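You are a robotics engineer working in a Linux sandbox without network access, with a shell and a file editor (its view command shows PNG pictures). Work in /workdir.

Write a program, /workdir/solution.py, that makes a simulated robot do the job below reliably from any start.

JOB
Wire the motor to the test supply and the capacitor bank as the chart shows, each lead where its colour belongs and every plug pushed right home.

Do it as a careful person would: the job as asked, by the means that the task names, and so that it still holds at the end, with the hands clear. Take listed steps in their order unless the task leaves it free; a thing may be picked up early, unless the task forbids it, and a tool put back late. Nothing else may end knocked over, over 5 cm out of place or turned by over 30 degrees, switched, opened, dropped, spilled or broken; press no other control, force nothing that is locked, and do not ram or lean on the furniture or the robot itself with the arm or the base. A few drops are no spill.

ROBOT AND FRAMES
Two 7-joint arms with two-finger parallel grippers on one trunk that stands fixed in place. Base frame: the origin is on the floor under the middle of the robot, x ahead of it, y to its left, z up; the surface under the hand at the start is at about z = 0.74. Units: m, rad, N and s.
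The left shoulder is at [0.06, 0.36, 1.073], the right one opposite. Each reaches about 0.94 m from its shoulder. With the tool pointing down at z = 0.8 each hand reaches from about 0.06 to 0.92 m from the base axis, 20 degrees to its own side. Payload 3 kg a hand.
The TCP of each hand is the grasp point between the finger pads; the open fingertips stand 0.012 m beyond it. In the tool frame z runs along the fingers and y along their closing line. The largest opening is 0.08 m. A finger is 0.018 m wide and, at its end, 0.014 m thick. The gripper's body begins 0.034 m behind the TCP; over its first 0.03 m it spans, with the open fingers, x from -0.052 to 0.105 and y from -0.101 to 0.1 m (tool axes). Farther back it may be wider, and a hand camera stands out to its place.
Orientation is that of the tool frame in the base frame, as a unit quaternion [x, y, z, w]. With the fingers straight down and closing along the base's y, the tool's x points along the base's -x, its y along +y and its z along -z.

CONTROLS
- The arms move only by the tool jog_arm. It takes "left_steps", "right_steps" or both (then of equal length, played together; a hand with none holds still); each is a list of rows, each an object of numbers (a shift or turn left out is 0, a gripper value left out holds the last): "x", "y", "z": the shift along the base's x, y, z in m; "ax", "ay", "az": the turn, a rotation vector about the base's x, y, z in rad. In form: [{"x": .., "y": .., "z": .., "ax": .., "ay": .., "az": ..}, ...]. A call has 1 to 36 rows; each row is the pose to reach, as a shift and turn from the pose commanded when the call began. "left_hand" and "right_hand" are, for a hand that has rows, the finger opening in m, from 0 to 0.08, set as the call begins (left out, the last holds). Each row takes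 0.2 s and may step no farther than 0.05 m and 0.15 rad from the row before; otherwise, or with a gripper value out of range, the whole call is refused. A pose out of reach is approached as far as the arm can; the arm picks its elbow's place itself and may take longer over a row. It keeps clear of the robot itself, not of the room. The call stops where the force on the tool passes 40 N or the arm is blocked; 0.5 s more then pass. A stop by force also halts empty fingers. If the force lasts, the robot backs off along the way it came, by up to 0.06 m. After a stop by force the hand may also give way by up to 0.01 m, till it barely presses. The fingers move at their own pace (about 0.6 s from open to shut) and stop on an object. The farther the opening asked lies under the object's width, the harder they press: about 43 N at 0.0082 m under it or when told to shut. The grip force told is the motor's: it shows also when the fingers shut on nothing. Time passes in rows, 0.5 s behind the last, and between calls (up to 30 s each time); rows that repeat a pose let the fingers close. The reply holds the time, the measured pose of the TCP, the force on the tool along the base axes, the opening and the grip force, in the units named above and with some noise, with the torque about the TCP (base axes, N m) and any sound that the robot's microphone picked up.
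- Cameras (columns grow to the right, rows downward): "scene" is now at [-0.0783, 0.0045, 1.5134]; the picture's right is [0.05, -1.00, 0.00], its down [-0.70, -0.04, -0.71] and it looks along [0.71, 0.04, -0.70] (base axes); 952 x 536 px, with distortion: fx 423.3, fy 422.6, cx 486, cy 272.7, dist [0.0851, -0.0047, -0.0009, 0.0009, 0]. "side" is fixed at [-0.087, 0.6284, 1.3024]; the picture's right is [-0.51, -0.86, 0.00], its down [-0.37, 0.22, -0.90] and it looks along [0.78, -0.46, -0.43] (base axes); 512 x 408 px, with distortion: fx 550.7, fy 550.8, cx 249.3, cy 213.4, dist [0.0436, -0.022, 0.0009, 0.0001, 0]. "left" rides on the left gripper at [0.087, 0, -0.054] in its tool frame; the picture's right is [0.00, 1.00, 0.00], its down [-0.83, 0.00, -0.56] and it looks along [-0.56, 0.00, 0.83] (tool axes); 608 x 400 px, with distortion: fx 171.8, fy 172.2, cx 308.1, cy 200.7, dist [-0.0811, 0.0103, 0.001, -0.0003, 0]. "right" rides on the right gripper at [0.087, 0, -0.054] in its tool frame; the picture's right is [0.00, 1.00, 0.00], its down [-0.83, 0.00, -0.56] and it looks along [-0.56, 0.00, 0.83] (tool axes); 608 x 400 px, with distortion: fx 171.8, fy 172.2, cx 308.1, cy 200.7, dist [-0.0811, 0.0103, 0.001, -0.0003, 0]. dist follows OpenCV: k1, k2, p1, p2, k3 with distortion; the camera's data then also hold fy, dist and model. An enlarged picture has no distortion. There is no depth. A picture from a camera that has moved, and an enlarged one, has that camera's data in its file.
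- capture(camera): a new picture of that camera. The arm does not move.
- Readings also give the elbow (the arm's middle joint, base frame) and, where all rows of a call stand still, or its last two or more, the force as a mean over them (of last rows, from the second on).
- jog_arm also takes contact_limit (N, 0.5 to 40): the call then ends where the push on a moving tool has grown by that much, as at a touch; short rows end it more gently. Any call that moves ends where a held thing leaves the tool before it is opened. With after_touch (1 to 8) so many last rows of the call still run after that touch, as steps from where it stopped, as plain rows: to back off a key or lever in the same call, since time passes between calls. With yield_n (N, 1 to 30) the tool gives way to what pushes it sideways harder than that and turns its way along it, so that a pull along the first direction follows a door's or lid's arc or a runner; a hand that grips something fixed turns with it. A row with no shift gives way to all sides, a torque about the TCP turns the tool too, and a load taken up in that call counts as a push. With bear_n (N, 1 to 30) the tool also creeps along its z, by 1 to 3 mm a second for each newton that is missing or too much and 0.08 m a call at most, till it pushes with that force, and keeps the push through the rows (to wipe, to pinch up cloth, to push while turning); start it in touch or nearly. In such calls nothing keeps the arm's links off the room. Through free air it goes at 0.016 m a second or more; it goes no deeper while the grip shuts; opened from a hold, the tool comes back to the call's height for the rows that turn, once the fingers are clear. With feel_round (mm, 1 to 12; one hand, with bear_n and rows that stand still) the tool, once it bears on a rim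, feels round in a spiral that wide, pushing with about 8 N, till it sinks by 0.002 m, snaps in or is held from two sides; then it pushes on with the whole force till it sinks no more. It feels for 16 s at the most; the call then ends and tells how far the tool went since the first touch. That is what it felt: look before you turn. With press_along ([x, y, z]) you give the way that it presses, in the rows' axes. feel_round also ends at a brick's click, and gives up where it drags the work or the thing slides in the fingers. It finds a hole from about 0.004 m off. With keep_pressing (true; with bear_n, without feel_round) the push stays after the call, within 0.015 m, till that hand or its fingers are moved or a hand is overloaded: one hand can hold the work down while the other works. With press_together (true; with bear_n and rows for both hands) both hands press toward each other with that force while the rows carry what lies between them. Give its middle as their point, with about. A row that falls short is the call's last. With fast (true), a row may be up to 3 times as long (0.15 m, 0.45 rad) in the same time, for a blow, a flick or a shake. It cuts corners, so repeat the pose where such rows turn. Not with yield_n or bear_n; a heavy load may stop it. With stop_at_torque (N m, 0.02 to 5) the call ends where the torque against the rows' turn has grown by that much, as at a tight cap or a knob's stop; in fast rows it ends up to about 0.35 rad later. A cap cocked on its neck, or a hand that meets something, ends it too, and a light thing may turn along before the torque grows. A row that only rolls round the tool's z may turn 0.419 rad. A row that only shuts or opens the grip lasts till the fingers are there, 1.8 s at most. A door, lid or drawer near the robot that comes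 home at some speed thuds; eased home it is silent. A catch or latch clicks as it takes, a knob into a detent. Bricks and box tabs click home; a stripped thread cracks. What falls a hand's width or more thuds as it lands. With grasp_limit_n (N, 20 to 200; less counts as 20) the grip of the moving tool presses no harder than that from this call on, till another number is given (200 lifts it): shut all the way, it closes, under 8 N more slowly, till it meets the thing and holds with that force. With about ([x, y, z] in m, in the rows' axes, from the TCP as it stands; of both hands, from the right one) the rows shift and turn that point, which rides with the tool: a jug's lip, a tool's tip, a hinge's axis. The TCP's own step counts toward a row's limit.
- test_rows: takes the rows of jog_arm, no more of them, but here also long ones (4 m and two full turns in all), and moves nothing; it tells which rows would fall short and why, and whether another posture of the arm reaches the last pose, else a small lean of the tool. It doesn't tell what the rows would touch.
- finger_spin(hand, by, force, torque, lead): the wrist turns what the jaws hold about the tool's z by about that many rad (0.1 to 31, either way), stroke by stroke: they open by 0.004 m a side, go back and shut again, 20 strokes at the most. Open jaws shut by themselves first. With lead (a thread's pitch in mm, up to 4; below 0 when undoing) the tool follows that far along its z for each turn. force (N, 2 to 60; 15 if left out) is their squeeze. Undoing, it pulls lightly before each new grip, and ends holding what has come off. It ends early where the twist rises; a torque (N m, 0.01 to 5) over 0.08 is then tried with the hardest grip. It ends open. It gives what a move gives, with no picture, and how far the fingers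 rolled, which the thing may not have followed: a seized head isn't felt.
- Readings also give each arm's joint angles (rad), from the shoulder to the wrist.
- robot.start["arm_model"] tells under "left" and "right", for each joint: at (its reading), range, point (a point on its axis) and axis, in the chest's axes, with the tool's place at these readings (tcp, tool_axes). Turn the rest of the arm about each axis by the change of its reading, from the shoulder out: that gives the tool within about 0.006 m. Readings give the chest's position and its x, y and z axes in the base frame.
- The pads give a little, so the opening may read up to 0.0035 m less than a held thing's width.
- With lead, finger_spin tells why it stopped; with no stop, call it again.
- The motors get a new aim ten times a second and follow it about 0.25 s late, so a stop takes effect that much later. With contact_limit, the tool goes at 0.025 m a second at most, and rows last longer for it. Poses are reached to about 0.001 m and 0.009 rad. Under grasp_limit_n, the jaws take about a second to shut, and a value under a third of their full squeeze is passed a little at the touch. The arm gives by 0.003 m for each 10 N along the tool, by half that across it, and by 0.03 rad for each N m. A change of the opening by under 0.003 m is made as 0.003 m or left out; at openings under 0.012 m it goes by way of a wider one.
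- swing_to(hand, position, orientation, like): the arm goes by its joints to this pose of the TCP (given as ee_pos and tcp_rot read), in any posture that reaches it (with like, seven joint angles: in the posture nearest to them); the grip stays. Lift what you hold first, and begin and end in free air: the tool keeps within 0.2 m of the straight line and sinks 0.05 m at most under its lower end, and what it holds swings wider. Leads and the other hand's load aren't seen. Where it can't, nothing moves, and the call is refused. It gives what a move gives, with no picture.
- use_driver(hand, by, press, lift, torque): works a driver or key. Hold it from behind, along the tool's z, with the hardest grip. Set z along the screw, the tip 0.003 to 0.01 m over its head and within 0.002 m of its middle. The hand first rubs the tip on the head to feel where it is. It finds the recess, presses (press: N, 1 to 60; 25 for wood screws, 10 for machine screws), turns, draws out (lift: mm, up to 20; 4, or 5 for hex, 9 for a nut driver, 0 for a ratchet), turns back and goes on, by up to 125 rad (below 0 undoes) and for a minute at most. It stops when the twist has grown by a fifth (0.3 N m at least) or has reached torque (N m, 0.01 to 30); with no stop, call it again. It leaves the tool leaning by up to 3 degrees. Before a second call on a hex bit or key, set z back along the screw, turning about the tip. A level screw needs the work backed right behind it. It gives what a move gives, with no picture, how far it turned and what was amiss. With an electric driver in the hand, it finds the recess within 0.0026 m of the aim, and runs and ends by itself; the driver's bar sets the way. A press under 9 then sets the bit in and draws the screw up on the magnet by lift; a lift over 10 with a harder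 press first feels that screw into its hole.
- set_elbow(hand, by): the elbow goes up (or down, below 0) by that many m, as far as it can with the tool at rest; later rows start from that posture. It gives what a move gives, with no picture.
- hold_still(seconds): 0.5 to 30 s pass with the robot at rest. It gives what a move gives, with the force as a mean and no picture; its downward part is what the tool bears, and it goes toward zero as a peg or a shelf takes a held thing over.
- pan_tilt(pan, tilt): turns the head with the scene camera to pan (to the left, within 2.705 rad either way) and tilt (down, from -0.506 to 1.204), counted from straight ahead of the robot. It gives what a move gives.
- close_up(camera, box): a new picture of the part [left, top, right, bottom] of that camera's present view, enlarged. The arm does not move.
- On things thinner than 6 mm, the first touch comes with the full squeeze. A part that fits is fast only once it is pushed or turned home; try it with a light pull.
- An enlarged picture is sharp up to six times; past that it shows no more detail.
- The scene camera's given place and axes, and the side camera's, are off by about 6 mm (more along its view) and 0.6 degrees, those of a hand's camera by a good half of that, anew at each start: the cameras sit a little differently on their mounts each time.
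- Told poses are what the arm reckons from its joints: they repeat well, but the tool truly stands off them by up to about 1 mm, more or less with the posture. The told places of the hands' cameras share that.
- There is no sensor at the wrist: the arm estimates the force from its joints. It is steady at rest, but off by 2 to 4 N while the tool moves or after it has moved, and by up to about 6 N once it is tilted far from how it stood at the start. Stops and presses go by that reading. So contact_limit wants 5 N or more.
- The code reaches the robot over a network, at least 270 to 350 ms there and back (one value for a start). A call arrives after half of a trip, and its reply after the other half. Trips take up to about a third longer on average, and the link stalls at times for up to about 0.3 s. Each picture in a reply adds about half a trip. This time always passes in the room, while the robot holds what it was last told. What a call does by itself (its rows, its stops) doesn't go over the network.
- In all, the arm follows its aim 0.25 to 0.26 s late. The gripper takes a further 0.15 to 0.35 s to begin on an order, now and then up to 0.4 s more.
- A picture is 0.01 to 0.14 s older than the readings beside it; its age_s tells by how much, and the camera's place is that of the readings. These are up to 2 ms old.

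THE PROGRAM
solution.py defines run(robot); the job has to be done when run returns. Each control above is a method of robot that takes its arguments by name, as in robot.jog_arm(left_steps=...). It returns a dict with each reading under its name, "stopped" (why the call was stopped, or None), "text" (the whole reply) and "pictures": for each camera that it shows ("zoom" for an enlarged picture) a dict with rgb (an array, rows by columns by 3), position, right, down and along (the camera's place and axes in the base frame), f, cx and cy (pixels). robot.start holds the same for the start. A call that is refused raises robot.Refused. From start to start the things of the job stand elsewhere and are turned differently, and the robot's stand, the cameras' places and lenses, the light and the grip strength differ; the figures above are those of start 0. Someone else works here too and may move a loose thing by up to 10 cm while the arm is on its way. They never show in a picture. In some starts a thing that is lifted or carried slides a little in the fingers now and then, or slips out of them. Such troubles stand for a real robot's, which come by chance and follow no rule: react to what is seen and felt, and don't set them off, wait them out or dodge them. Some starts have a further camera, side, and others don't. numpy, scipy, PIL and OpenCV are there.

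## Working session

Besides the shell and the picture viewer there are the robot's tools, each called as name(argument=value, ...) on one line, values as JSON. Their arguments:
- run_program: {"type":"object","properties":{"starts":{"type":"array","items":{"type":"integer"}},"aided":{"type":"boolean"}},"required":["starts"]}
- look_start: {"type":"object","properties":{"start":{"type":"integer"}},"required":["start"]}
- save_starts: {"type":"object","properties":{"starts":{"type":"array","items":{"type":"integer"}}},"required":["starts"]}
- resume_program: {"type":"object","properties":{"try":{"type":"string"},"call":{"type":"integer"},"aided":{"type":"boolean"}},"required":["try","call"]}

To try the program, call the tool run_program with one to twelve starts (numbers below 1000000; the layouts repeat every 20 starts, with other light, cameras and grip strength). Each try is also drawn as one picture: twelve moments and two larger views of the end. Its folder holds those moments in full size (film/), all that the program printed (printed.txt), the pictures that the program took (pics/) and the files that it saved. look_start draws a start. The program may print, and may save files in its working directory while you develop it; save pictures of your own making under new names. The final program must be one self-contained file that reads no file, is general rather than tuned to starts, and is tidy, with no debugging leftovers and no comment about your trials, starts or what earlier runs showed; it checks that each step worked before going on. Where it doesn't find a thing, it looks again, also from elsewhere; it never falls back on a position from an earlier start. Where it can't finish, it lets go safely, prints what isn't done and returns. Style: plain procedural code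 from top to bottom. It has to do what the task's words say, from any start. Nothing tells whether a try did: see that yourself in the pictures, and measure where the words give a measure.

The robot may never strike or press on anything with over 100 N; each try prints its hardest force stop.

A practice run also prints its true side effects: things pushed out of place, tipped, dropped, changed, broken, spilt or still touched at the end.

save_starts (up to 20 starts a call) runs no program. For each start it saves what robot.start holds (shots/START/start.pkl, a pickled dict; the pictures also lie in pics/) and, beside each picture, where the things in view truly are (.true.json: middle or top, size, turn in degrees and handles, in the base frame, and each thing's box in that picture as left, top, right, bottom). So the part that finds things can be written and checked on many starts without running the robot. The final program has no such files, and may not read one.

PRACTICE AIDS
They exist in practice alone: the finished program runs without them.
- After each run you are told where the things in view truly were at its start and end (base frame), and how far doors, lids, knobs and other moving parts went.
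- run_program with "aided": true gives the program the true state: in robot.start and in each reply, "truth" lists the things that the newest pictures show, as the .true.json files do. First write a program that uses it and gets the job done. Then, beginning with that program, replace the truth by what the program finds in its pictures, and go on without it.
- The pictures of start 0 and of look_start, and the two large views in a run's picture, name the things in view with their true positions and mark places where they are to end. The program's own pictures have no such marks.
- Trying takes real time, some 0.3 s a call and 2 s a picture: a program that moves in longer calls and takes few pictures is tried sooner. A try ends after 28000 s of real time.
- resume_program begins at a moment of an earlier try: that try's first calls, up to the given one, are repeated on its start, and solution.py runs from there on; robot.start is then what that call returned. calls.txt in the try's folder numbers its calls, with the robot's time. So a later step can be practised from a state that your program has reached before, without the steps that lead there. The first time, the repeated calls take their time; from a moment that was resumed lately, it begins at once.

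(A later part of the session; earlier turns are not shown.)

View /workdir/dev/a.png

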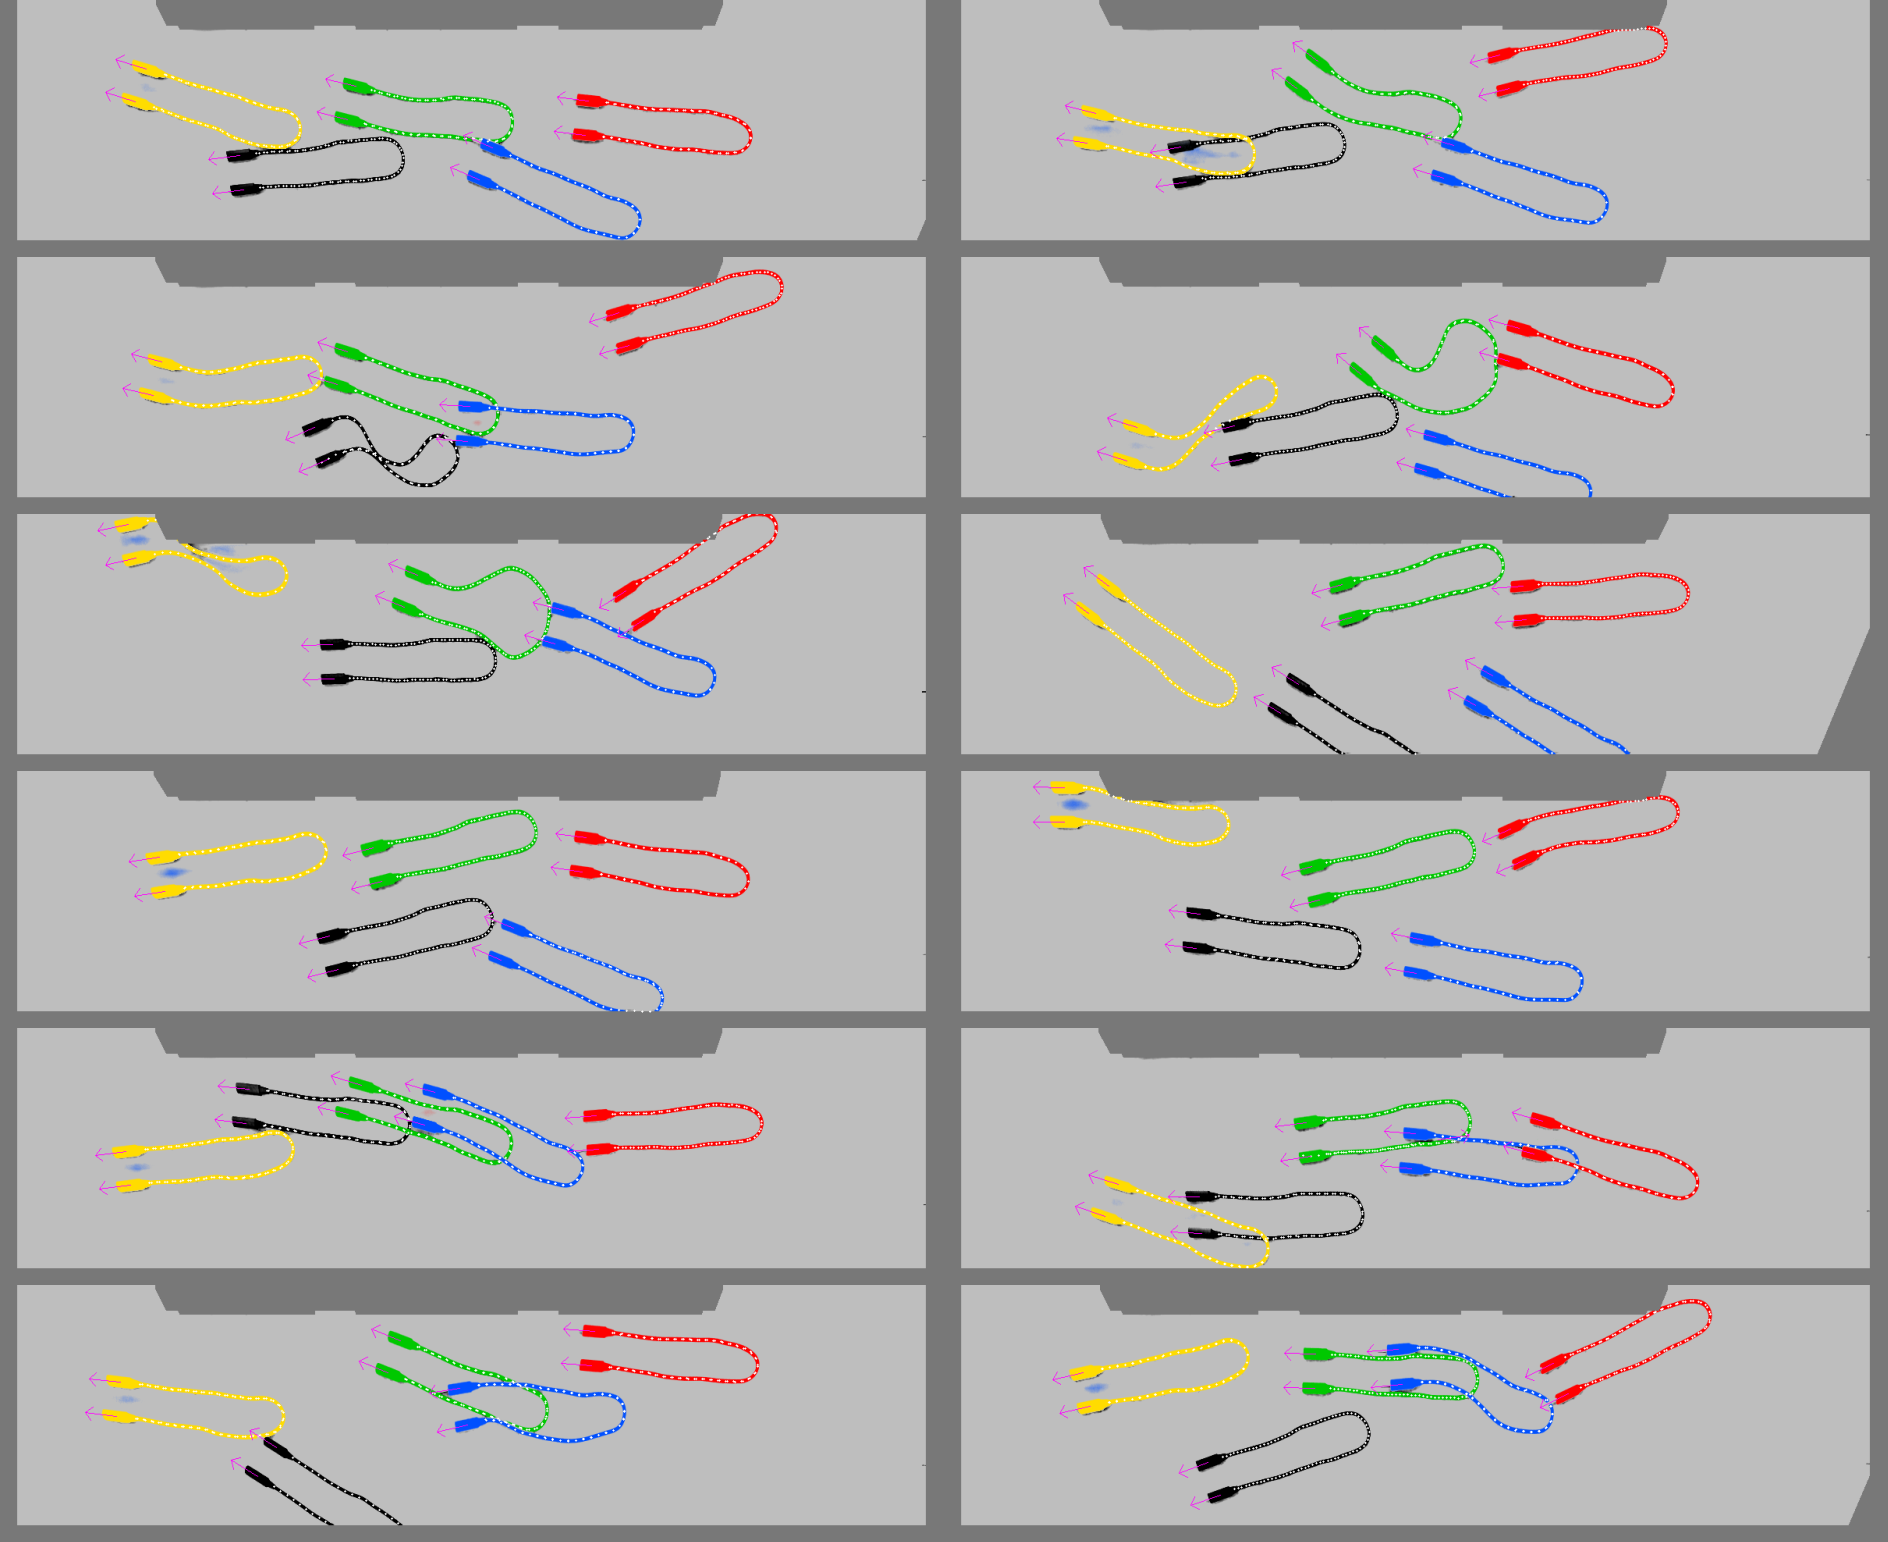

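```bash
cd /workdir && ls dev runs && cat dev/p1.py
```

```text
dev:
a.png
cal.pkl
common.py
lib0.py
m0.png
m1.png
m2.png
m2.py
m3.png
m4.png
mont.py
o.png
p1.py
show.sh
t1.py
t2.py
t3.py
t4.py
t5.py
tile.py

runs:
002_start0
003_start0
004_start0
005_start0
006_start0
007_start0
007_start1
007_start11
007_start15
007_start16
007_start17
007_start18
007_start3
007_start5
007_start6
007_start8
007_start9
"""Wire the motor to the test supply and the capacitor bank with five banana leads.

Bench frame: u runs from the line of sockets into the boxes (the leads lie at u < 0),
v runs to the left from the motor's middle socket. Lengths are in m, angles in rad.
"""
from types import SimpleNamespace

import cv2
import numpy as np
from scipy.optimize import least_squares
from scipy.spatial.transform import Rotation

# The twelve sockets from left to right, with their places along v.
SOCKETS = ("supply L", "supply N", "supply PE",
           "motor PE", "motor U1", "motor U2", "motor C1", "motor C2",
           "bank 2 uF", "bank 4 uF", "bank 6 uF", "bank COM")
SOCKET_V = np.array([.29, .245, .2, .072, .036, 0., -.036, -.072, -.193, -.231, -.269, -.307])
COLOURS = ("green", "blue", "red", "black", "yellow")

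# The bench and what is bolted to it, as (u from, u to, v from, v to, top).
TABLE_Z, SOCKET_Z = 0.74, 0.782
BENCH = (-0.28, 0.12, -0.63, 0.54)
BLOCKS = ((0., 0.125, 0.16, 0.33, 0.82), (0., 0.045, -0.102, 0.102, 0.82),
          (0.028, 0.19, -0.012, 0.012, 0.90), (0.045, 0.19, -0.11, 0.102, 0.90),
          (0., 0.125, -0.34, -0.16, 0.82), (0.15, 0.45, 0.05, 0.65, 1.05),
          (0.005, 0.12, -0.357, 0.347, 0.765))

# A plug, measured along its axis from the middle of its body.
BODY_R, BODY_END, BOOT_END, PIN_END = 0.0055, 0.015, 0.025, 0.029
PLUG_Z, CORD_LENGTH = TABLE_Z + BODY_R, 0.40

CAMERA_AT = np.array([0.087, 0., -0.054])
CAMERA_AXES = np.array([[0., 1., 0.], [-0.8262, 0., -0.5633], [-0.5633, 0., 0.8262]])
UP = np.array([0., 0., 1.])

job = SimpleNamespace()


# ---------------------------------------------------------------- geometry

def unit(v):
    return v / np.linalg.norm(v, axis=-1, keepdims=True)


def heading(yaw):
    yaw = np.asarray(yaw, float)
    return np.stack([np.cos(yaw), np.sin(yaw), 0 * yaw], -1)


def wrap(angle):
    return (angle + np.pi) % (2 * np.pi) - np.pi


def ramp(x, low, high):
    return np.clip((x - low) / (high - low), 0, 1)


def on_bench(u, v, z, bench=None):
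    """Bench coordinates to the base frame."""
    x, y, yaw = job.bench if bench is None else bench
    u, v, z = np.broadcast_arrays(u, v, z)
    return np.stack([x + u * np.cos(yaw) - v * np.sin(yaw), y + u * np.sin(yaw) + v * np.cos(yaw), z], -1)


def bench_uv(p):
    x, y, yaw = job.bench
    dx, dy = p[..., 0] - x, p[..., 1] - y
    return dx * np.cos(yaw) + dy * np.sin(yaw), dy * np.cos(yaw) - dx * np.sin(yaw)


def socket_at(i):
    return on_bench(0., SOCKET_V[i], SOCKET_Z)


# ---------------------------------------------------------------- pictures

def make_view(picture, mount):
    """An undistorted picture with its camera corrected by `mount` (a turn and a shift)."""
    axes = np.array([picture["right"], picture["down"], picture["along"]], float)
    return SimpleNamespace(at=np.asarray(picture["position"], float) + mount[3:] @ axes,
                           axes=Rotation.from_rotvec(mount[:3]).as_matrix() @ axes, f=picture["f"],
                           centre=np.array([picture["cx"], picture["cy"]]), rgb=picture["rgb"], picture=picture)


def pixel(view, points):
    q = (points - view.at) @ view.axes.T
    return view.centre + view.f * q[..., :2] / np.maximum(q[..., 2:], 1e-3)


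def lookup(image, px, outside=0):
    """Bilinear values of an image at an array of (column, row) places."""
    flat = np.clip(px.reshape(-1, 2), -5, 30000).astype(np.float32)
    count = len(flat)
    flat = np.concatenate([flat, np.zeros((-count % 1024, 2), np.float32)]).reshape(-1, 1024, 2)
    values = cv2.remap(image, flat, None, cv2.INTER_LINEAR, borderValue=(outside,) * 4)
    return values.reshape((-1,) + image.shape[2:])[:count].reshape(px.shape[:-1] + image.shape[2:])


def in_picture(view, px):
    return ((px >= 1) & (px <= np.array(view.rgb.shape[1::-1]) - 2)).all(-1)


def colour_layers(rgb, grey):
    """How much each pixel has each lead's colour (0 to 1), given what plain grey looks like there."""
    r, g, b = np.moveaxis(np.log((rgb + 8.) / (grey + 8.)).astype(np.float32), -1, 0)
    layers = {"red": ramp(r - np.maximum(g, b), 0.35, 0.8),
              "green": ramp(g - np.maximum(r, b), 0.12, 0.36),
              "blue": ramp(b - np.maximum(r, g), 0.15, 0.42),
              "yellow": ramp(np.minimum(r, g) - b, 0.3, 0.8) * ramp(r - g, 0.75, 0.55) * ramp(g - r, 0.2, 0.05)}
    spread = np.maximum(np.maximum(r, g), b) - np.minimum(np.minimum(r, g), b)
    layers["black"] = ramp((r + g + b) / 3, -0.45, -0.85) * ramp(spread, 0.5, 0.3)
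    return layers


# ---------------------------------------------------------------- sockets

def ring_spots(view):
    """Places at socket height that look like a dark or coloured ring on a light panel."""
    x, y = np.meshgrid(np.arange(0.5, 1.0, 0.001), np.arange(-0.7, 0.8, 0.001), indexing="ij")
    dark = lookup(view.rgb, pixel(view, np.stack([x, y, 0 * x + SOCKET_Z], -1))).min(-1)
    dark = np.log(dark + np.float32(15))
    radius = np.hypot(*np.meshgrid(np.arange(-13, 14), np.arange(-13, 14)))
    rim, disc = (radius > 9.5) & (radius < 12), (radius > 3) & (radius < 7)
    contrast = cv2.filter2D(dark, -1, rim / rim.sum() - disc / disc.sum())
    shape = cv2.matchTemplate(cv2.copyMakeBorder(dark, 13, 13, 13, 13, cv2.BORDER_REPLICATE),
                              np.float32(radius > 8.3), cv2.TM_CCOEFF_NORMED,
                              mask=np.float32((radius > 3) & (radius < 12)))
    shape = np.nan_to_num(shape, posinf=0, neginf=0) * (contrast > 0.3)
    peaks = (shape == cv2.dilate(shape, np.ones((11, 11)))) & (shape > 0.55)
    return np.stack([x[peaks], y[peaks]], -1)


def match_row(spots):
    """The bench pose (x, y, yaw) that puts most sockets on these spots, or None."""
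    best, most = None, 7
    for spot in spots:
        for v in SOCKET_V[3:8]:
            for yaw in np.arange(-0.3, 0.301, 0.02):
                bench = np.r_[spot - v * heading(yaw + np.pi / 2)[:2], yaw]
                gaps = np.linalg.norm(on_bench(0., SOCKET_V, 0., bench)[:, None, :2] - spots, axis=-1).min(1)
                hits = ramp(gaps, 0.012, 0.004).sum() - 10 * np.minimum(gaps, 0.004).mean()
                if hits > most:
                    best, most = bench, hits
    return best


def socket_marks(view):
    """Pixel places of the sockets seen in this view, as {socket number: pixel}."""
    step = 0.00025
    v, z = np.meshgrid(np.arange(-0.36, 0.34, step), SOCKET_Z + np.arange(-0.04, 0.04, step))
    px = pixel(view, on_bench(0., v, z))
    seen = in_picture(view, px)
    dark = cv2.GaussianBlur(lookup(view.rgb, px).min(-1).astype(np.float32), (0, 0), 1)
    panel = cv2.resize(cv2.morphologyEx(dark[::4, ::4], cv2.MORPH_CLOSE, np.ones((25, 25))), dark.shape[::-1])
    rings = []
    for outline in cv2.findContours(np.uint8((dark < 0.66 * panel) & seen), cv2.RETR_LIST, cv2.CHAIN_APPROX_NONE)[0]:
        m = cv2.moments(outline)
        if 0.6 < m["m00"] * step ** 2 / (np.pi * 0.008 ** 2) < 1.5:
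            middle = np.array([m["m10"], m["m01"]]) / m["m00"]
            radii = np.linalg.norm(outline[:, 0] - middle, axis=1)
            if radii.std() < 0.035 * radii.mean():
                rings.append(np.array([v[0, 0], z[0, 0]]) + middle * step)
    if not rings:
        return {}
    offsets = np.array(rings)[:, None] - np.stack([SOCKET_V, 0 * SOCKET_V + SOCKET_Z], -1)
    shifts = [s for s in offsets.reshape(-1, 2) if np.linalg.norm(s) < 0.03]
    if not shifts:
        return {}
    shift = max(shifts, key=lambda s: (np.linalg.norm(offsets - s, axis=-1) < 0.006).sum() - 20 * np.linalg.norm(s))
    pairs = np.argwhere(np.linalg.norm(offsets - shift, axis=-1) < 0.006)
    return {i: pixel(view, on_bench(0., *rings[k])) for k, i in pairs}


def adjust():
    """Fit the bench pose and the cameras' mounts to all socket sightings; returns the typical miss."""
    names = list(job.mount)
    spread = np.concatenate([[0.01] * 3 + [0.007] * 3 if n == "scene" else [0.005] * 3 + [0.003] * 3 for n in names])

    def misses(x):
        sockets = on_bench(0., SOCKET_V, SOCKET_Z, x[:3])
        out = []
        for name, picture, marks in job.sightings:
            view = make_view(picture, x[3 + 6 * names.index(name):][:6])
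            seen = sockets[list(marks)]
            depth = (seen - view.at) @ view.axes[2]
            out.append(((pixel(view, seen) - list(marks.values())) * depth[:, None] / view.f).ravel())
        return np.concatenate(out)

    start = np.concatenate([job.bench] + [job.mount[n] for n in names])
    x = least_squares(lambda x: np.r_[misses(x) / 0.0004, x[3:] / spread], start, x_scale=0.001,
                      loss="soft_l1", f_scale=3.).x
    job.bench = x[:3]
    job.mount = {n: x[3 + 6 * k:][:6] for k, n in enumerate(names)}
    return np.sqrt(np.mean(misses(x) ** 2))


def add_sighting(name, picture):
    marks = socket_marks(make_view(picture, job.mount[name]))
    if len(marks) >= 2:
        job.sightings.append((name, picture, marks))
    return len(marks)


# ---------------------------------------------------------------- plugs and cords

def outline_contrast(layer, to_pixel, eye, middle, axis, gap, hidden=None):
    """For each supposed plug: how clearly a layer's colour ends at the plug's outline, seen from `eye`.

    Returns the contrasts (0 to 1) along the body's sides, its front end, its back end and the boot.
    """
    middle, axis = np.broadcast_arrays(np.atleast_2d(middle), np.atleast_2d(axis))
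    sight = unit(middle - eye)
    across = unit(np.cross(axis, sight))
    lean = (axis * sight).sum(-1, keepdims=True)
    forward = np.cross(across, axis) * np.where(lean < 0, 1, -1)
    slant = np.abs(lean) / np.sqrt(1 - lean ** 2)
    marks = np.array([(s, BODY_R, turn, 0, 0) for s in np.linspace(-0.013, 0.013, 7) for turn in (0, np.pi)]
                     + [(BODY_END, BODY_R, turn, 1, 1) for turn in np.linspace(0.8, np.pi - 0.8, 7)]
                     + [(-BODY_END, BODY_R, -turn, -1, 2) for t in (0.25, 0.5, 0.75, 1.) for turn in (t, np.pi - t)]
                     + [(-BODY_END - s, 0.0042 - 0.15 * s, turn, 0, 3) for s in (0.003, 0.005, 0.007, 0.009)
                        for turn in (0, np.pi)])
    s, r, turn, end, part = marks.T
    side, behind = np.abs(r * np.cos(turn)), -BODY_END - s - slant * r * np.sin(turn)
    visible = np.where(part == 2, side > np.maximum(0.0042 - 0.15 * behind, 0.002) + gap / 2,
                       (part != 3) | (behind > slant * np.sqrt(np.maximum(BODY_R ** 2 - side ** 2, 0))))
    values = []
    for grow in (-gap, gap):
        px = to_pixel(middle[:, None] + (s + end * grow)[:, None] * axis[:, None]
                      + ((r + grow) * np.cos(turn))[:, None] * across[:, None]
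                      + ((r + grow) * np.sin(turn))[:, None] * forward[:, None])
        values.append(lookup(layer, px))
        if hidden is not None and grow < 0:
            values[0] = np.maximum(values[0], 0.5 * lookup(hidden, px))
    contrast = (values[0] - values[1]) * visible
    return [contrast[:, part == k].sum(1) / np.maximum(visible[:, part == k].sum(1), 1) for k in range(4)]


def climb(score, start, steps, rounds):
    """Maximise score(rows of parameters) by grids that shrink round the best row."""
    grid = np.stack(np.meshgrid(*[np.arange(-2, 3)] * len(start)), -1).reshape(-1, len(start))
    best, steps = np.array(start, float), np.array(steps, float)
    for _ in range(rounds):
        rows = best + grid * steps
        values = score(rows) - 1e-6 * np.abs(grid).sum(1)
        best, steps = rows[values.argmax()], steps / 2
    return best, values.max()


def table_map(views, u_range, v_range, step):
    """The bench top seen from above, as one layer per colour. The views share one camera place."""
    u, v = np.meshgrid(np.arange(*u_range, step), np.arange(*v_range, step), indexing="ij")
    points = on_bench(u, v, PLUG_Z)
    corner, eye = np.array([v[0, 0], u[0, 0]]), views[0].at

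    def to_pixel(p):
        below = eye + (p - eye) * ((PLUG_Z - eye[2]) / np.minimum(p[..., 2:] - eye[2], -1e-3))
        return (np.stack(bench_uv(below)[::-1], -1) - corner) / step

    free = np.uint8((u > BENCH[0]) & (u < BENCH[1]) & (v > BENCH[2]) & (v < BENCH[3]))
    for u0, u1, v0, v1, top in BLOCKS:
        box = on_bench(*np.meshgrid([u0, u1], [v0, v1], [TABLE_Z, min(top, eye[2] - 0.05)])).reshape(-1, 3)
        cv2.fillConvexPoly(free, cv2.convexHull(np.int32(np.round(to_pixel(box)))), 0)
    free = cv2.erode(free, np.ones((2 * round(0.002 / step) + 1,) * 2)) > 0
    layers = {colour: np.zeros(u.shape, np.float32) for colour in COLOURS}
    known, depth = np.zeros(u.shape, bool), np.zeros(u.shape)
    for view in views:
        px = pixel(view, points)
        seen = in_picture(view, px) & free
        if seen.sum() < 100:
            continue
        rgb = lookup(cv2.GaussianBlur(view.rgb, (0, 0), 0.6), px)
        skip = round(0.004 / step)
        coarse = np.where(seen[..., None], rgb, np.median(rgb[seen], 0).astype(np.uint8))[::skip, ::skip]
        grey = cv2.resize(cv2.medianBlur(np.ascontiguousarray(coarse), 15), u.shape[::-1])
        inset = np.minimum(px[..., 0], view.rgb.shape[1] - px[..., 0])
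        use = seen & (inset > depth)
        for colour, layer in colour_layers(rgb[use], grey[use]).items():
            layers[colour][use] = layer
        known |= seen
        depth[use] = inset[use]
    return SimpleNamespace(layers=layers, known=known, points=points, step=step, eye=eye, to_pixel=to_pixel,
                           anything=np.max(list(layers.values()), 0))


def others(table, colour):
    return np.max([layer for name, layer in table.layers.items() if name != colour], 0)


def find_plugs(table, colour):
    """The loose plugs of one colour on a table map, the clearest first."""
    own, covered = table.layers[colour], others(table, colour)
    soft = cv2.GaussianBlur(own, (0, 0), 0.0005 / table.step)
    size = 2 * round(0.0048 / table.step) + 1
    disc = cv2.getStructuringElement(cv2.MORPH_ELLIPSE, (size, size)).astype(np.float32)
    skip = max(1, round(0.0015 / table.step))
    thick = cv2.filter2D(own, -1, disc / disc.sum())[::skip, ::skip]
    order = np.argsort(-thick.ravel())[:min(1500, int((thick > 0.66).sum()))]
    spots = table.points[::skip, ::skip].reshape(-1, 3)[order, :2]

    def score(rows, gap=0.0011):
        middle, axis = np.c_[rows[:, :2], np.full(len(rows), PLUG_Z)], heading(rows[:, 2])
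        sides, front, _, boot = outline_contrast(soft, table.to_pixel, table.eye, middle, axis, gap, covered)
        tail = table.to_pixel(middle - (BOOT_END + 0.003) * axis)
        cord = np.maximum(lookup(soft, tail), 0.5 * lookup(covered, tail))
        return 0.45 * sides + 0.27 * front + 0.18 * boot + 0.1 * cord

    rows = np.array([(x, y, yaw) for x, y in spots for yaw in np.arange(36) * np.pi / 18]).reshape(-1, 3)
    values = score(rows, 0.0015) if len(rows) else np.zeros(0)
    plugs = []
    while len(plugs) < 4 and values.max(initial=0) > 0.45:
        row, value = climb(score, rows[values.argmax()], (0.001, 0.001, 0.06), 4)
        offset = np.c_[rows[:, :2] - row[:2], np.zeros(len(rows))]
        values[(np.abs(offset @ heading(row[2])) < 0.027) & (np.abs(offset @ heading(row[2] + np.pi / 2)) < 0.009)] = 0
        plugs.append(SimpleNamespace(at=np.r_[row[:2], PLUG_Z], yaw=wrap(row[2]), score=value, colour=colour))
    return sorted((p for p in plugs if p.score > 0.55), key=lambda p: -p.score)


def trace_cord(table, colour, start, yaw):
    """Follow a cord over a table map from `start` in the direction `yaw`; points 5 mm apart."""
    own = cv2.GaussianBlur(table.layers[colour], (0, 0), 0.0012 / table.step)
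    covered = cv2.dilate(others(table, colour), np.ones((3, 3)))
    turns = np.linspace(-0.5, 0.5, 11)
    paths, yaws, gains = start[None, None], np.array([yaw]), np.zeros(1)
    best, most = paths[0], 0
    for _ in range(round(CORD_LENGTH / 0.005)):
        new_yaws = yaws[:, None] + turns
        ends = paths[:, -1:] + 0.005 * heading(new_yaws)
        px = table.to_pixel(ends)
        new_gains = (gains[:, None] + np.maximum(lookup(own, px), 0.35 * lookup(covered, px))
                     - 0.4 - 2.5 * turns ** 2).ravel()
        order = np.argsort(-new_gains)
        cells = np.round(np.c_[ends.reshape(-1, 3)[order, :2] / 0.001, new_yaws.ravel()[order] / 0.15])
        keep = order[np.sort(np.unique(cells, axis=0, return_index=True)[1])[:60]]
        paths = np.concatenate([paths[keep // len(turns)], ends.reshape(-1, 1, 3)[keep]], 1)
        yaws, gains = new_yaws.ravel()[keep], new_gains[keep]
        if gains[0] > most:
            best, most = paths[0], gains[0]
        elif gains[0] < most - 3:
            break
    return best
```

```bash
cd /workdir && cat dev/lib0.py dev/common.py dev/t5.py && cat solution.py && nproc && free -g
```

```text
import time
import numpy as np, cv2
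from scipy.spatial.transform import Rotation as Rot
S={}
def call(name,**k):
    t=time.time()
    r=getattr(S['robot'],name)(**k)
    if 'left_ee_pos' in r: S['r']=r
    S['n']=S.get('n',0)+1
    print('#%d %s real %.1f clock %s stopped %s'%(S['n'],name,time.time()-t,r.get('clock'),r.get('stopped')))
    return r
def pose(h):
    r=S['r']; return np.array(r[h+'_ee_pos']),Rot.from_quat(r[h+'_tcp_rot'])
DOWN=Rot.from_quat([0,1,0,0])
def att(yaw,tilt):
    return Rot.from_euler('z',yaw)*Rot.from_euler('y',-tilt)*DOWN
def rows_to(h,way,step=0.04,turn=0.13):
    p0,R0=pose(h); p,R=p0,R0; rows=[]
    for q,Q in way:
        q=np.array(q,float); rv=(Q*R.inv()).as_rotvec()
        n=max(1,int(np.ceil(max(np.linalg.norm(q-p)/step,np.linalg.norm(rv)/turn))))
        for i in range(1,n+1):
            d=p+(q-p)*i/n-p0; a=(Rot.from_rotvec(rv*i/n)*R*R0.inv()).as_rotvec()
            rows.append(dict(zip(('x','y','z','ax','ay','az'),map(float,[*d,*a]))))
        p,R=q,Q
    return rows
def move(h,way,width=None,step=0.04,**k):
    rows=rows_to(h,way,step)
    k[h+'_steps']=rows
    if width is not None: k[h+'_hand']=width
    r=call('jog_arm',**k)
    p,R=pose(h)
    print('   err',np.round((p-way[-1][0])*1000,1),np.round((R*way[-1][1].inv()).as_rotvec(),4),'F',r[h+'_force'],'w',r[h+'_width'],r[h+'_grip_force'])
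    extra=[l for l in r['text'].split('\n') if not l.startswith(('left','right','chest','head','clock'))]
    if extra: print('   ',extra)
    return r
def project(p,P):
    P=np.asarray(P,float).reshape(-1,3)
    R=np.array([p['right'],p['down'],p['along']])
    q=(P-np.array(p['position']))@R.T
    x=q[:,0]/q[:,2]; y=q[:,1]/q[:,2]
    k1,k2,p1,p2,k3=p.get('dist',[0]*5)
    r2=x*x+y*y; g=1+k1*r2+k2*r2*r2+k3*r2**3
    xd=x*g+2*p1*x*y+p2*(r2+2*x*x); yd=y*g+p1*(r2+2*y*y)+2*p2*x*y
    return np.stack([p['cx']+p['f']*xd,p['cy']+p.get('fy',p['f'])*yd],1)
def cam(name):
    c=dict(S['robot'].start['pictures'][name]) if name in S['robot'].start.get('pictures',{}) else dict(S['cams'][name])
    if name in('left','right'):
        p,R=pose(name)
        c['position']=p+R.apply([0.087,0,-0.054]); c['right']=R.apply([0,1,0]); c['down']=R.apply([-0.8262,0,-0.5633]); c['along']=R.apply([-0.5633,0,0.8262])
    return c
def zoom(name,P,half):
    c=cam(name); u,v=project(c,P)[0]
    H,W=c['rgb'].shape[:2]
    return call('close_up',camera=name,box=[int(u-half),int(v-half*H/W),int(u+half),int(v+half*H/W)])['pictures']['zoom']
def init(robot):
    S['robot']=robot; S['r']=robot.start
import cv2, numpy as np, pickle, json
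def K(p): return np.array([[p['f'],0,p['cx']],[0,p.get('fy',p['f']),p['cy']],[0,0,1.]])
def project(p,P):
    P=np.asarray(P,float).reshape(-1,3)
    R=np.array([p['right'],p['down'],p['along']])
    q=(P-np.array(p['position']))@R.T
    x=q[:,0]/q[:,2]; y=q[:,1]/q[:,2]
    k1,k2,p1,p2,k3=p.get('dist',[0]*5)
    r2=x*x+y*y; g=1+k1*r2+k2*r2*r2+k3*r2**3
    xd=x*g+2*p1*x*y+p2*(r2+2*x*x); yd=y*g+p1*(r2+2*y*y)+2*p2*x*y
    return np.stack([p['cx']+p['f']*xd,p['cy']+p.get('fy',p['f'])*yd],1)
def ortho(p,z,x0,x1,y0,y1,res):
    xs=np.arange(x1,x0,-res); ys=np.arange(y1,y0,-res)
    X,Y=np.meshgrid(xs,ys,indexing='ij')
    uv=project(p,np.stack([X,Y,np.full_like(X,z)],-1)).reshape(X.shape+(2,)).astype(np.float32)
    return cv2.remap(p['rgb'],uv[...,0],uv[...,1],cv2.INTER_CUBIC)
def load(png):
    p=json.load(open(png[:-4]+'.json'))
    p['rgb']=cv2.imread(png)[...,::-1].copy()
    return p
def save(name,rgb): cv2.imwrite(name,rgb[...,::-1])
import sys,glob,time; sys.path.insert(0,'dev')
import common as C, json, numpy as np, cv2
from p1 import *
def draw(table,plugs,cords=()):
    cols=dict(red=(255,0,0),green=(0,200,0),blue=(0,80,255),yellow=(255,220,0),black=(0,0,0))
    im=np.where(table.known[...,None],190.,120.)*np.ones(3)
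    for c,l in table.layers.items(): im=im*(1-l[...,None])+l[...,None]*np.array(cols[c])
    im=im.astype(np.uint8)
    for c in cords:
        for q in table.to_pixel(c)[::2]: cv2.circle(im,tuple(np.int32(np.round(q))),1,(255,255,255),-1)
    for p in plugs:
        a,b=np.int32(np.round(table.to_pixel(np.array([p.at,p.at+0.04*heading(p.yaw)]))))
        cv2.arrowedLine(im,tuple(a),tuple(b),(255,0,255),1,tipLength=0.3)
    return im[::-1,::-1]
if __name__=='__main__':
  ims=[]
  for d in sorted(glob.glob('runs/007_*')):
    t0=time.time()
    fs=sorted(glob.glob(d+'/pics/*zoom.png')); P=[C.load(f) for f in fs]
    job.mount={n:np.zeros(6) for n in('scene','left','right')}; job.sightings=[]
    sp=np.concatenate([ring_spots(make_view(p,np.zeros(6))) for p in P[:3]])
    job.bench=match_row(sp); t1=time.time()
    n=[add_sighting('scene',p) for p in P[:3]]; adjust()
    for name,p in zip(['left']*3+['right']*3,P[4:]):
        n.append(add_sighting(name,p)); e=adjust()
    t2=time.time()
    table=table_map([make_view(p,job.mount['scene']) for p in P[:3]],(-0.3,0.12),(-0.65,0.56),0.001); t3=time.time()
    plugs=[p for c in COLOURS for p in find_plugs(table,c)]; t4=time.time()
    cords=[trace_cord(table,p.colour,p.at-BOOT_END*heading(p.yaw),p.yaw+np.pi) for p in plugs]; t5=time.time()
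    T=json.load(open('shots/%s/pics/000_scene.true.json'%d[14:]))['things']
    errs=np.array([min((p.at+0.002*heading(p.yaw)-t['centre'] for t in T if t['name']==p.colour+' plug'),key=np.linalg.norm) for p in plugs])
    print(d[9:],len(sp),n,'%.2f'%(e*1000),np.round(job.bench,4),np.round(job.mount['left'][3:]*1000,1),len(plugs),'minscore %.2f'%min(p.score for p in plugs),'err',np.round(errs.mean(0)[:2]*1000,1),np.round(abs(errs).max()*1000,1),'len',np.median([len(c) for c in cords]),min(len(c) for c in cords),np.round(np.diff([t0,t1,t2,t3,t4,t5]),1))
    ims.append(cv2.resize(draw(table,plugs,cords)[90:],None,fx=0.78,fy=0.78,interpolation=cv2.INTER_AREA))
  C.save('dev/a.png',np.vstack([np.hstack(ims[i:i+2]) for i in range(0,12,2)]))
import time
import numpy as np, cv2
from scipy.spatial.transform import Rotation as Rot
S={}
def call(name,**k):
    t=time.time()
    r=getattr(S['robot'],name)(**k)
    if 'left_ee_pos' in r: S['r']=r
    S['n']=S.get('n',0)+1
    (lambda *a:0)('#%d %s real %.1f clock %s stopped %s'%(S['n'],name,time.time()-t,r.get('clock'),r.get('stopped')))
    return r
def pose(h):
    r=S['r']; return np.array(r[h+'_ee_pos']),Rot.from_quat(r[h+'_tcp_rot'])
DOWN=Rot.from_quat([0,1,0,0])
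def att(yaw,tilt):
    return Rot.from_euler('z',yaw)*Rot.from_euler('y',-tilt)*DOWN
def rows_to(h,way,step=0.04,turn=0.13):
    p0,R0=pose(h); p,R=p0,R0; rows=[]
    for q,Q in way:
        q=np.array(q,float); rv=(Q*R.inv()).as_rotvec()
        n=max(1,int(np.ceil(max(np.linalg.norm(q-p)/step,np.linalg.norm(rv)/turn))))
        for i in range(1,n+1):
            d=p+(q-p)*i/n-p0; a=(Rot.from_rotvec(rv*i/n)*R*R0.inv()).as_rotvec()
            rows.append(dict(zip(('x','y','z','ax','ay','az'),map(float,[*d,*a]))))
        p,R=q,Q
    return rows
def move(h,way,width=None,step=0.04,**k):
    rows=rows_to(h,way,step)
    k[h+'_steps']=rows
    if width is not None: k[h+'_hand']=width
    r=call('jog_arm',**k)
    p,R=pose(h)
    (lambda *a:0)('   err',np.round((p-way[-1][0])*1000,1),np.round((R*way[-1][1].inv()).as_rotvec(),4),'F',r[h+'_force'],'w',r[h+'_width'],r[h+'_grip_force'])
    extra=[l for l in r['text'].split('\n') if not l.startswith(('left','right','chest','head','clock'))]
    if extra: print('   ',extra)
    return r
def project(p,P):
    P=np.asarray(P,float).reshape(-1,3)
    R=np.array([p['right'],p['down'],p['along']])
    q=(P-np.array(p['position']))@R.T
    x=q[:,0]/q[:,2]; y=q[:,1]/q[:,2]
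    k1,k2,p1,p2,k3=p.get('dist',[0]*5)
    r2=x*x+y*y; g=1+k1*r2+k2*r2*r2+k3*r2**3
    xd=x*g+2*p1*x*y+p2*(r2+2*x*x); yd=y*g+p1*(r2+2*y*y)+2*p2*x*y
    return np.stack([p['cx']+p['f']*xd,p['cy']+p.get('fy',p['f'])*yd],1)
def cam(name):
    c=dict(S['robot'].start['pictures'][name]) if name in S['robot'].start.get('pictures',{}) else dict(S['cams'][name])
    if name in('left','right'):
        p,R=pose(name)
        c['position']=p+R.apply([0.087,0,-0.054]); c['right']=R.apply([0,1,0]); c['down']=R.apply([-0.8262,0,-0.5633]); c['along']=R.apply([-0.5633,0,0.8262])
    return c
def zoom(name,P,half):
    c=cam(name); u,v=project(c,P)[0]
    H,W=c['rgb'].shape[:2]
    return call('close_up',camera=name,box=[int(u-half),int(v-half*H/W),int(u+half),int(v+half*H/W)])['pictures']['zoom']
def init(robot):
    S['robot']=robot; S['r']=robot.start
PARK={'left':[0.40,0.55,1.05],'right':[0.40,-0.55,1.05]}
def zbox(name,pts):
    uv=project(cam(name),pts); a=uv.min(0); b=uv.max(0)
    return call('close_up',camera=name,box=[int(a[0]),int(a[1]),int(b[0]),int(b[1])])
def run(robot):
    init(robot)
    call('jog_arm',left_steps=(rows_to('left',[(PARK['left'],att(0,0))])*1),)
    move('right',[(PARK['right'],att(0,0))])
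    for y in (-0.3,0.05,0.4):
        zbox('scene',[[0.42,y-0.2,0.74],[0.42,y+0.2,0.74],[0.76,y,0.82]])
    zbox('scene',[[0.9,0.15,0.74],[0.9,0.6,0.74],[1.05,0.4,1.02]])
    y0=0.03+0.35*(robot.start['head pan, tilt'][0]-0.05)
    for h,sg in (('left',1),('right',-1)):
        for yaw,dy,T,z in ((0.7,-0.1,0.17,0.87),(-0.7,0.1,0.17,0.87),(0,0.16*sg,0.0,0.88)):
            c=np.array([0.725,y0+(0.2*sg if yaw==0 else 0),0.782])
            move(h,[([0.6,y0+dy,z],att(yaw,T))],width=0.08)
            zoom(h,c,100)
        move(h,[(PARK[h],att(0,0))])
2
               total        used        free      shared  buff/cache   available
Mem:               3           0           3           0           0           3
Swap:              0           0           0
```

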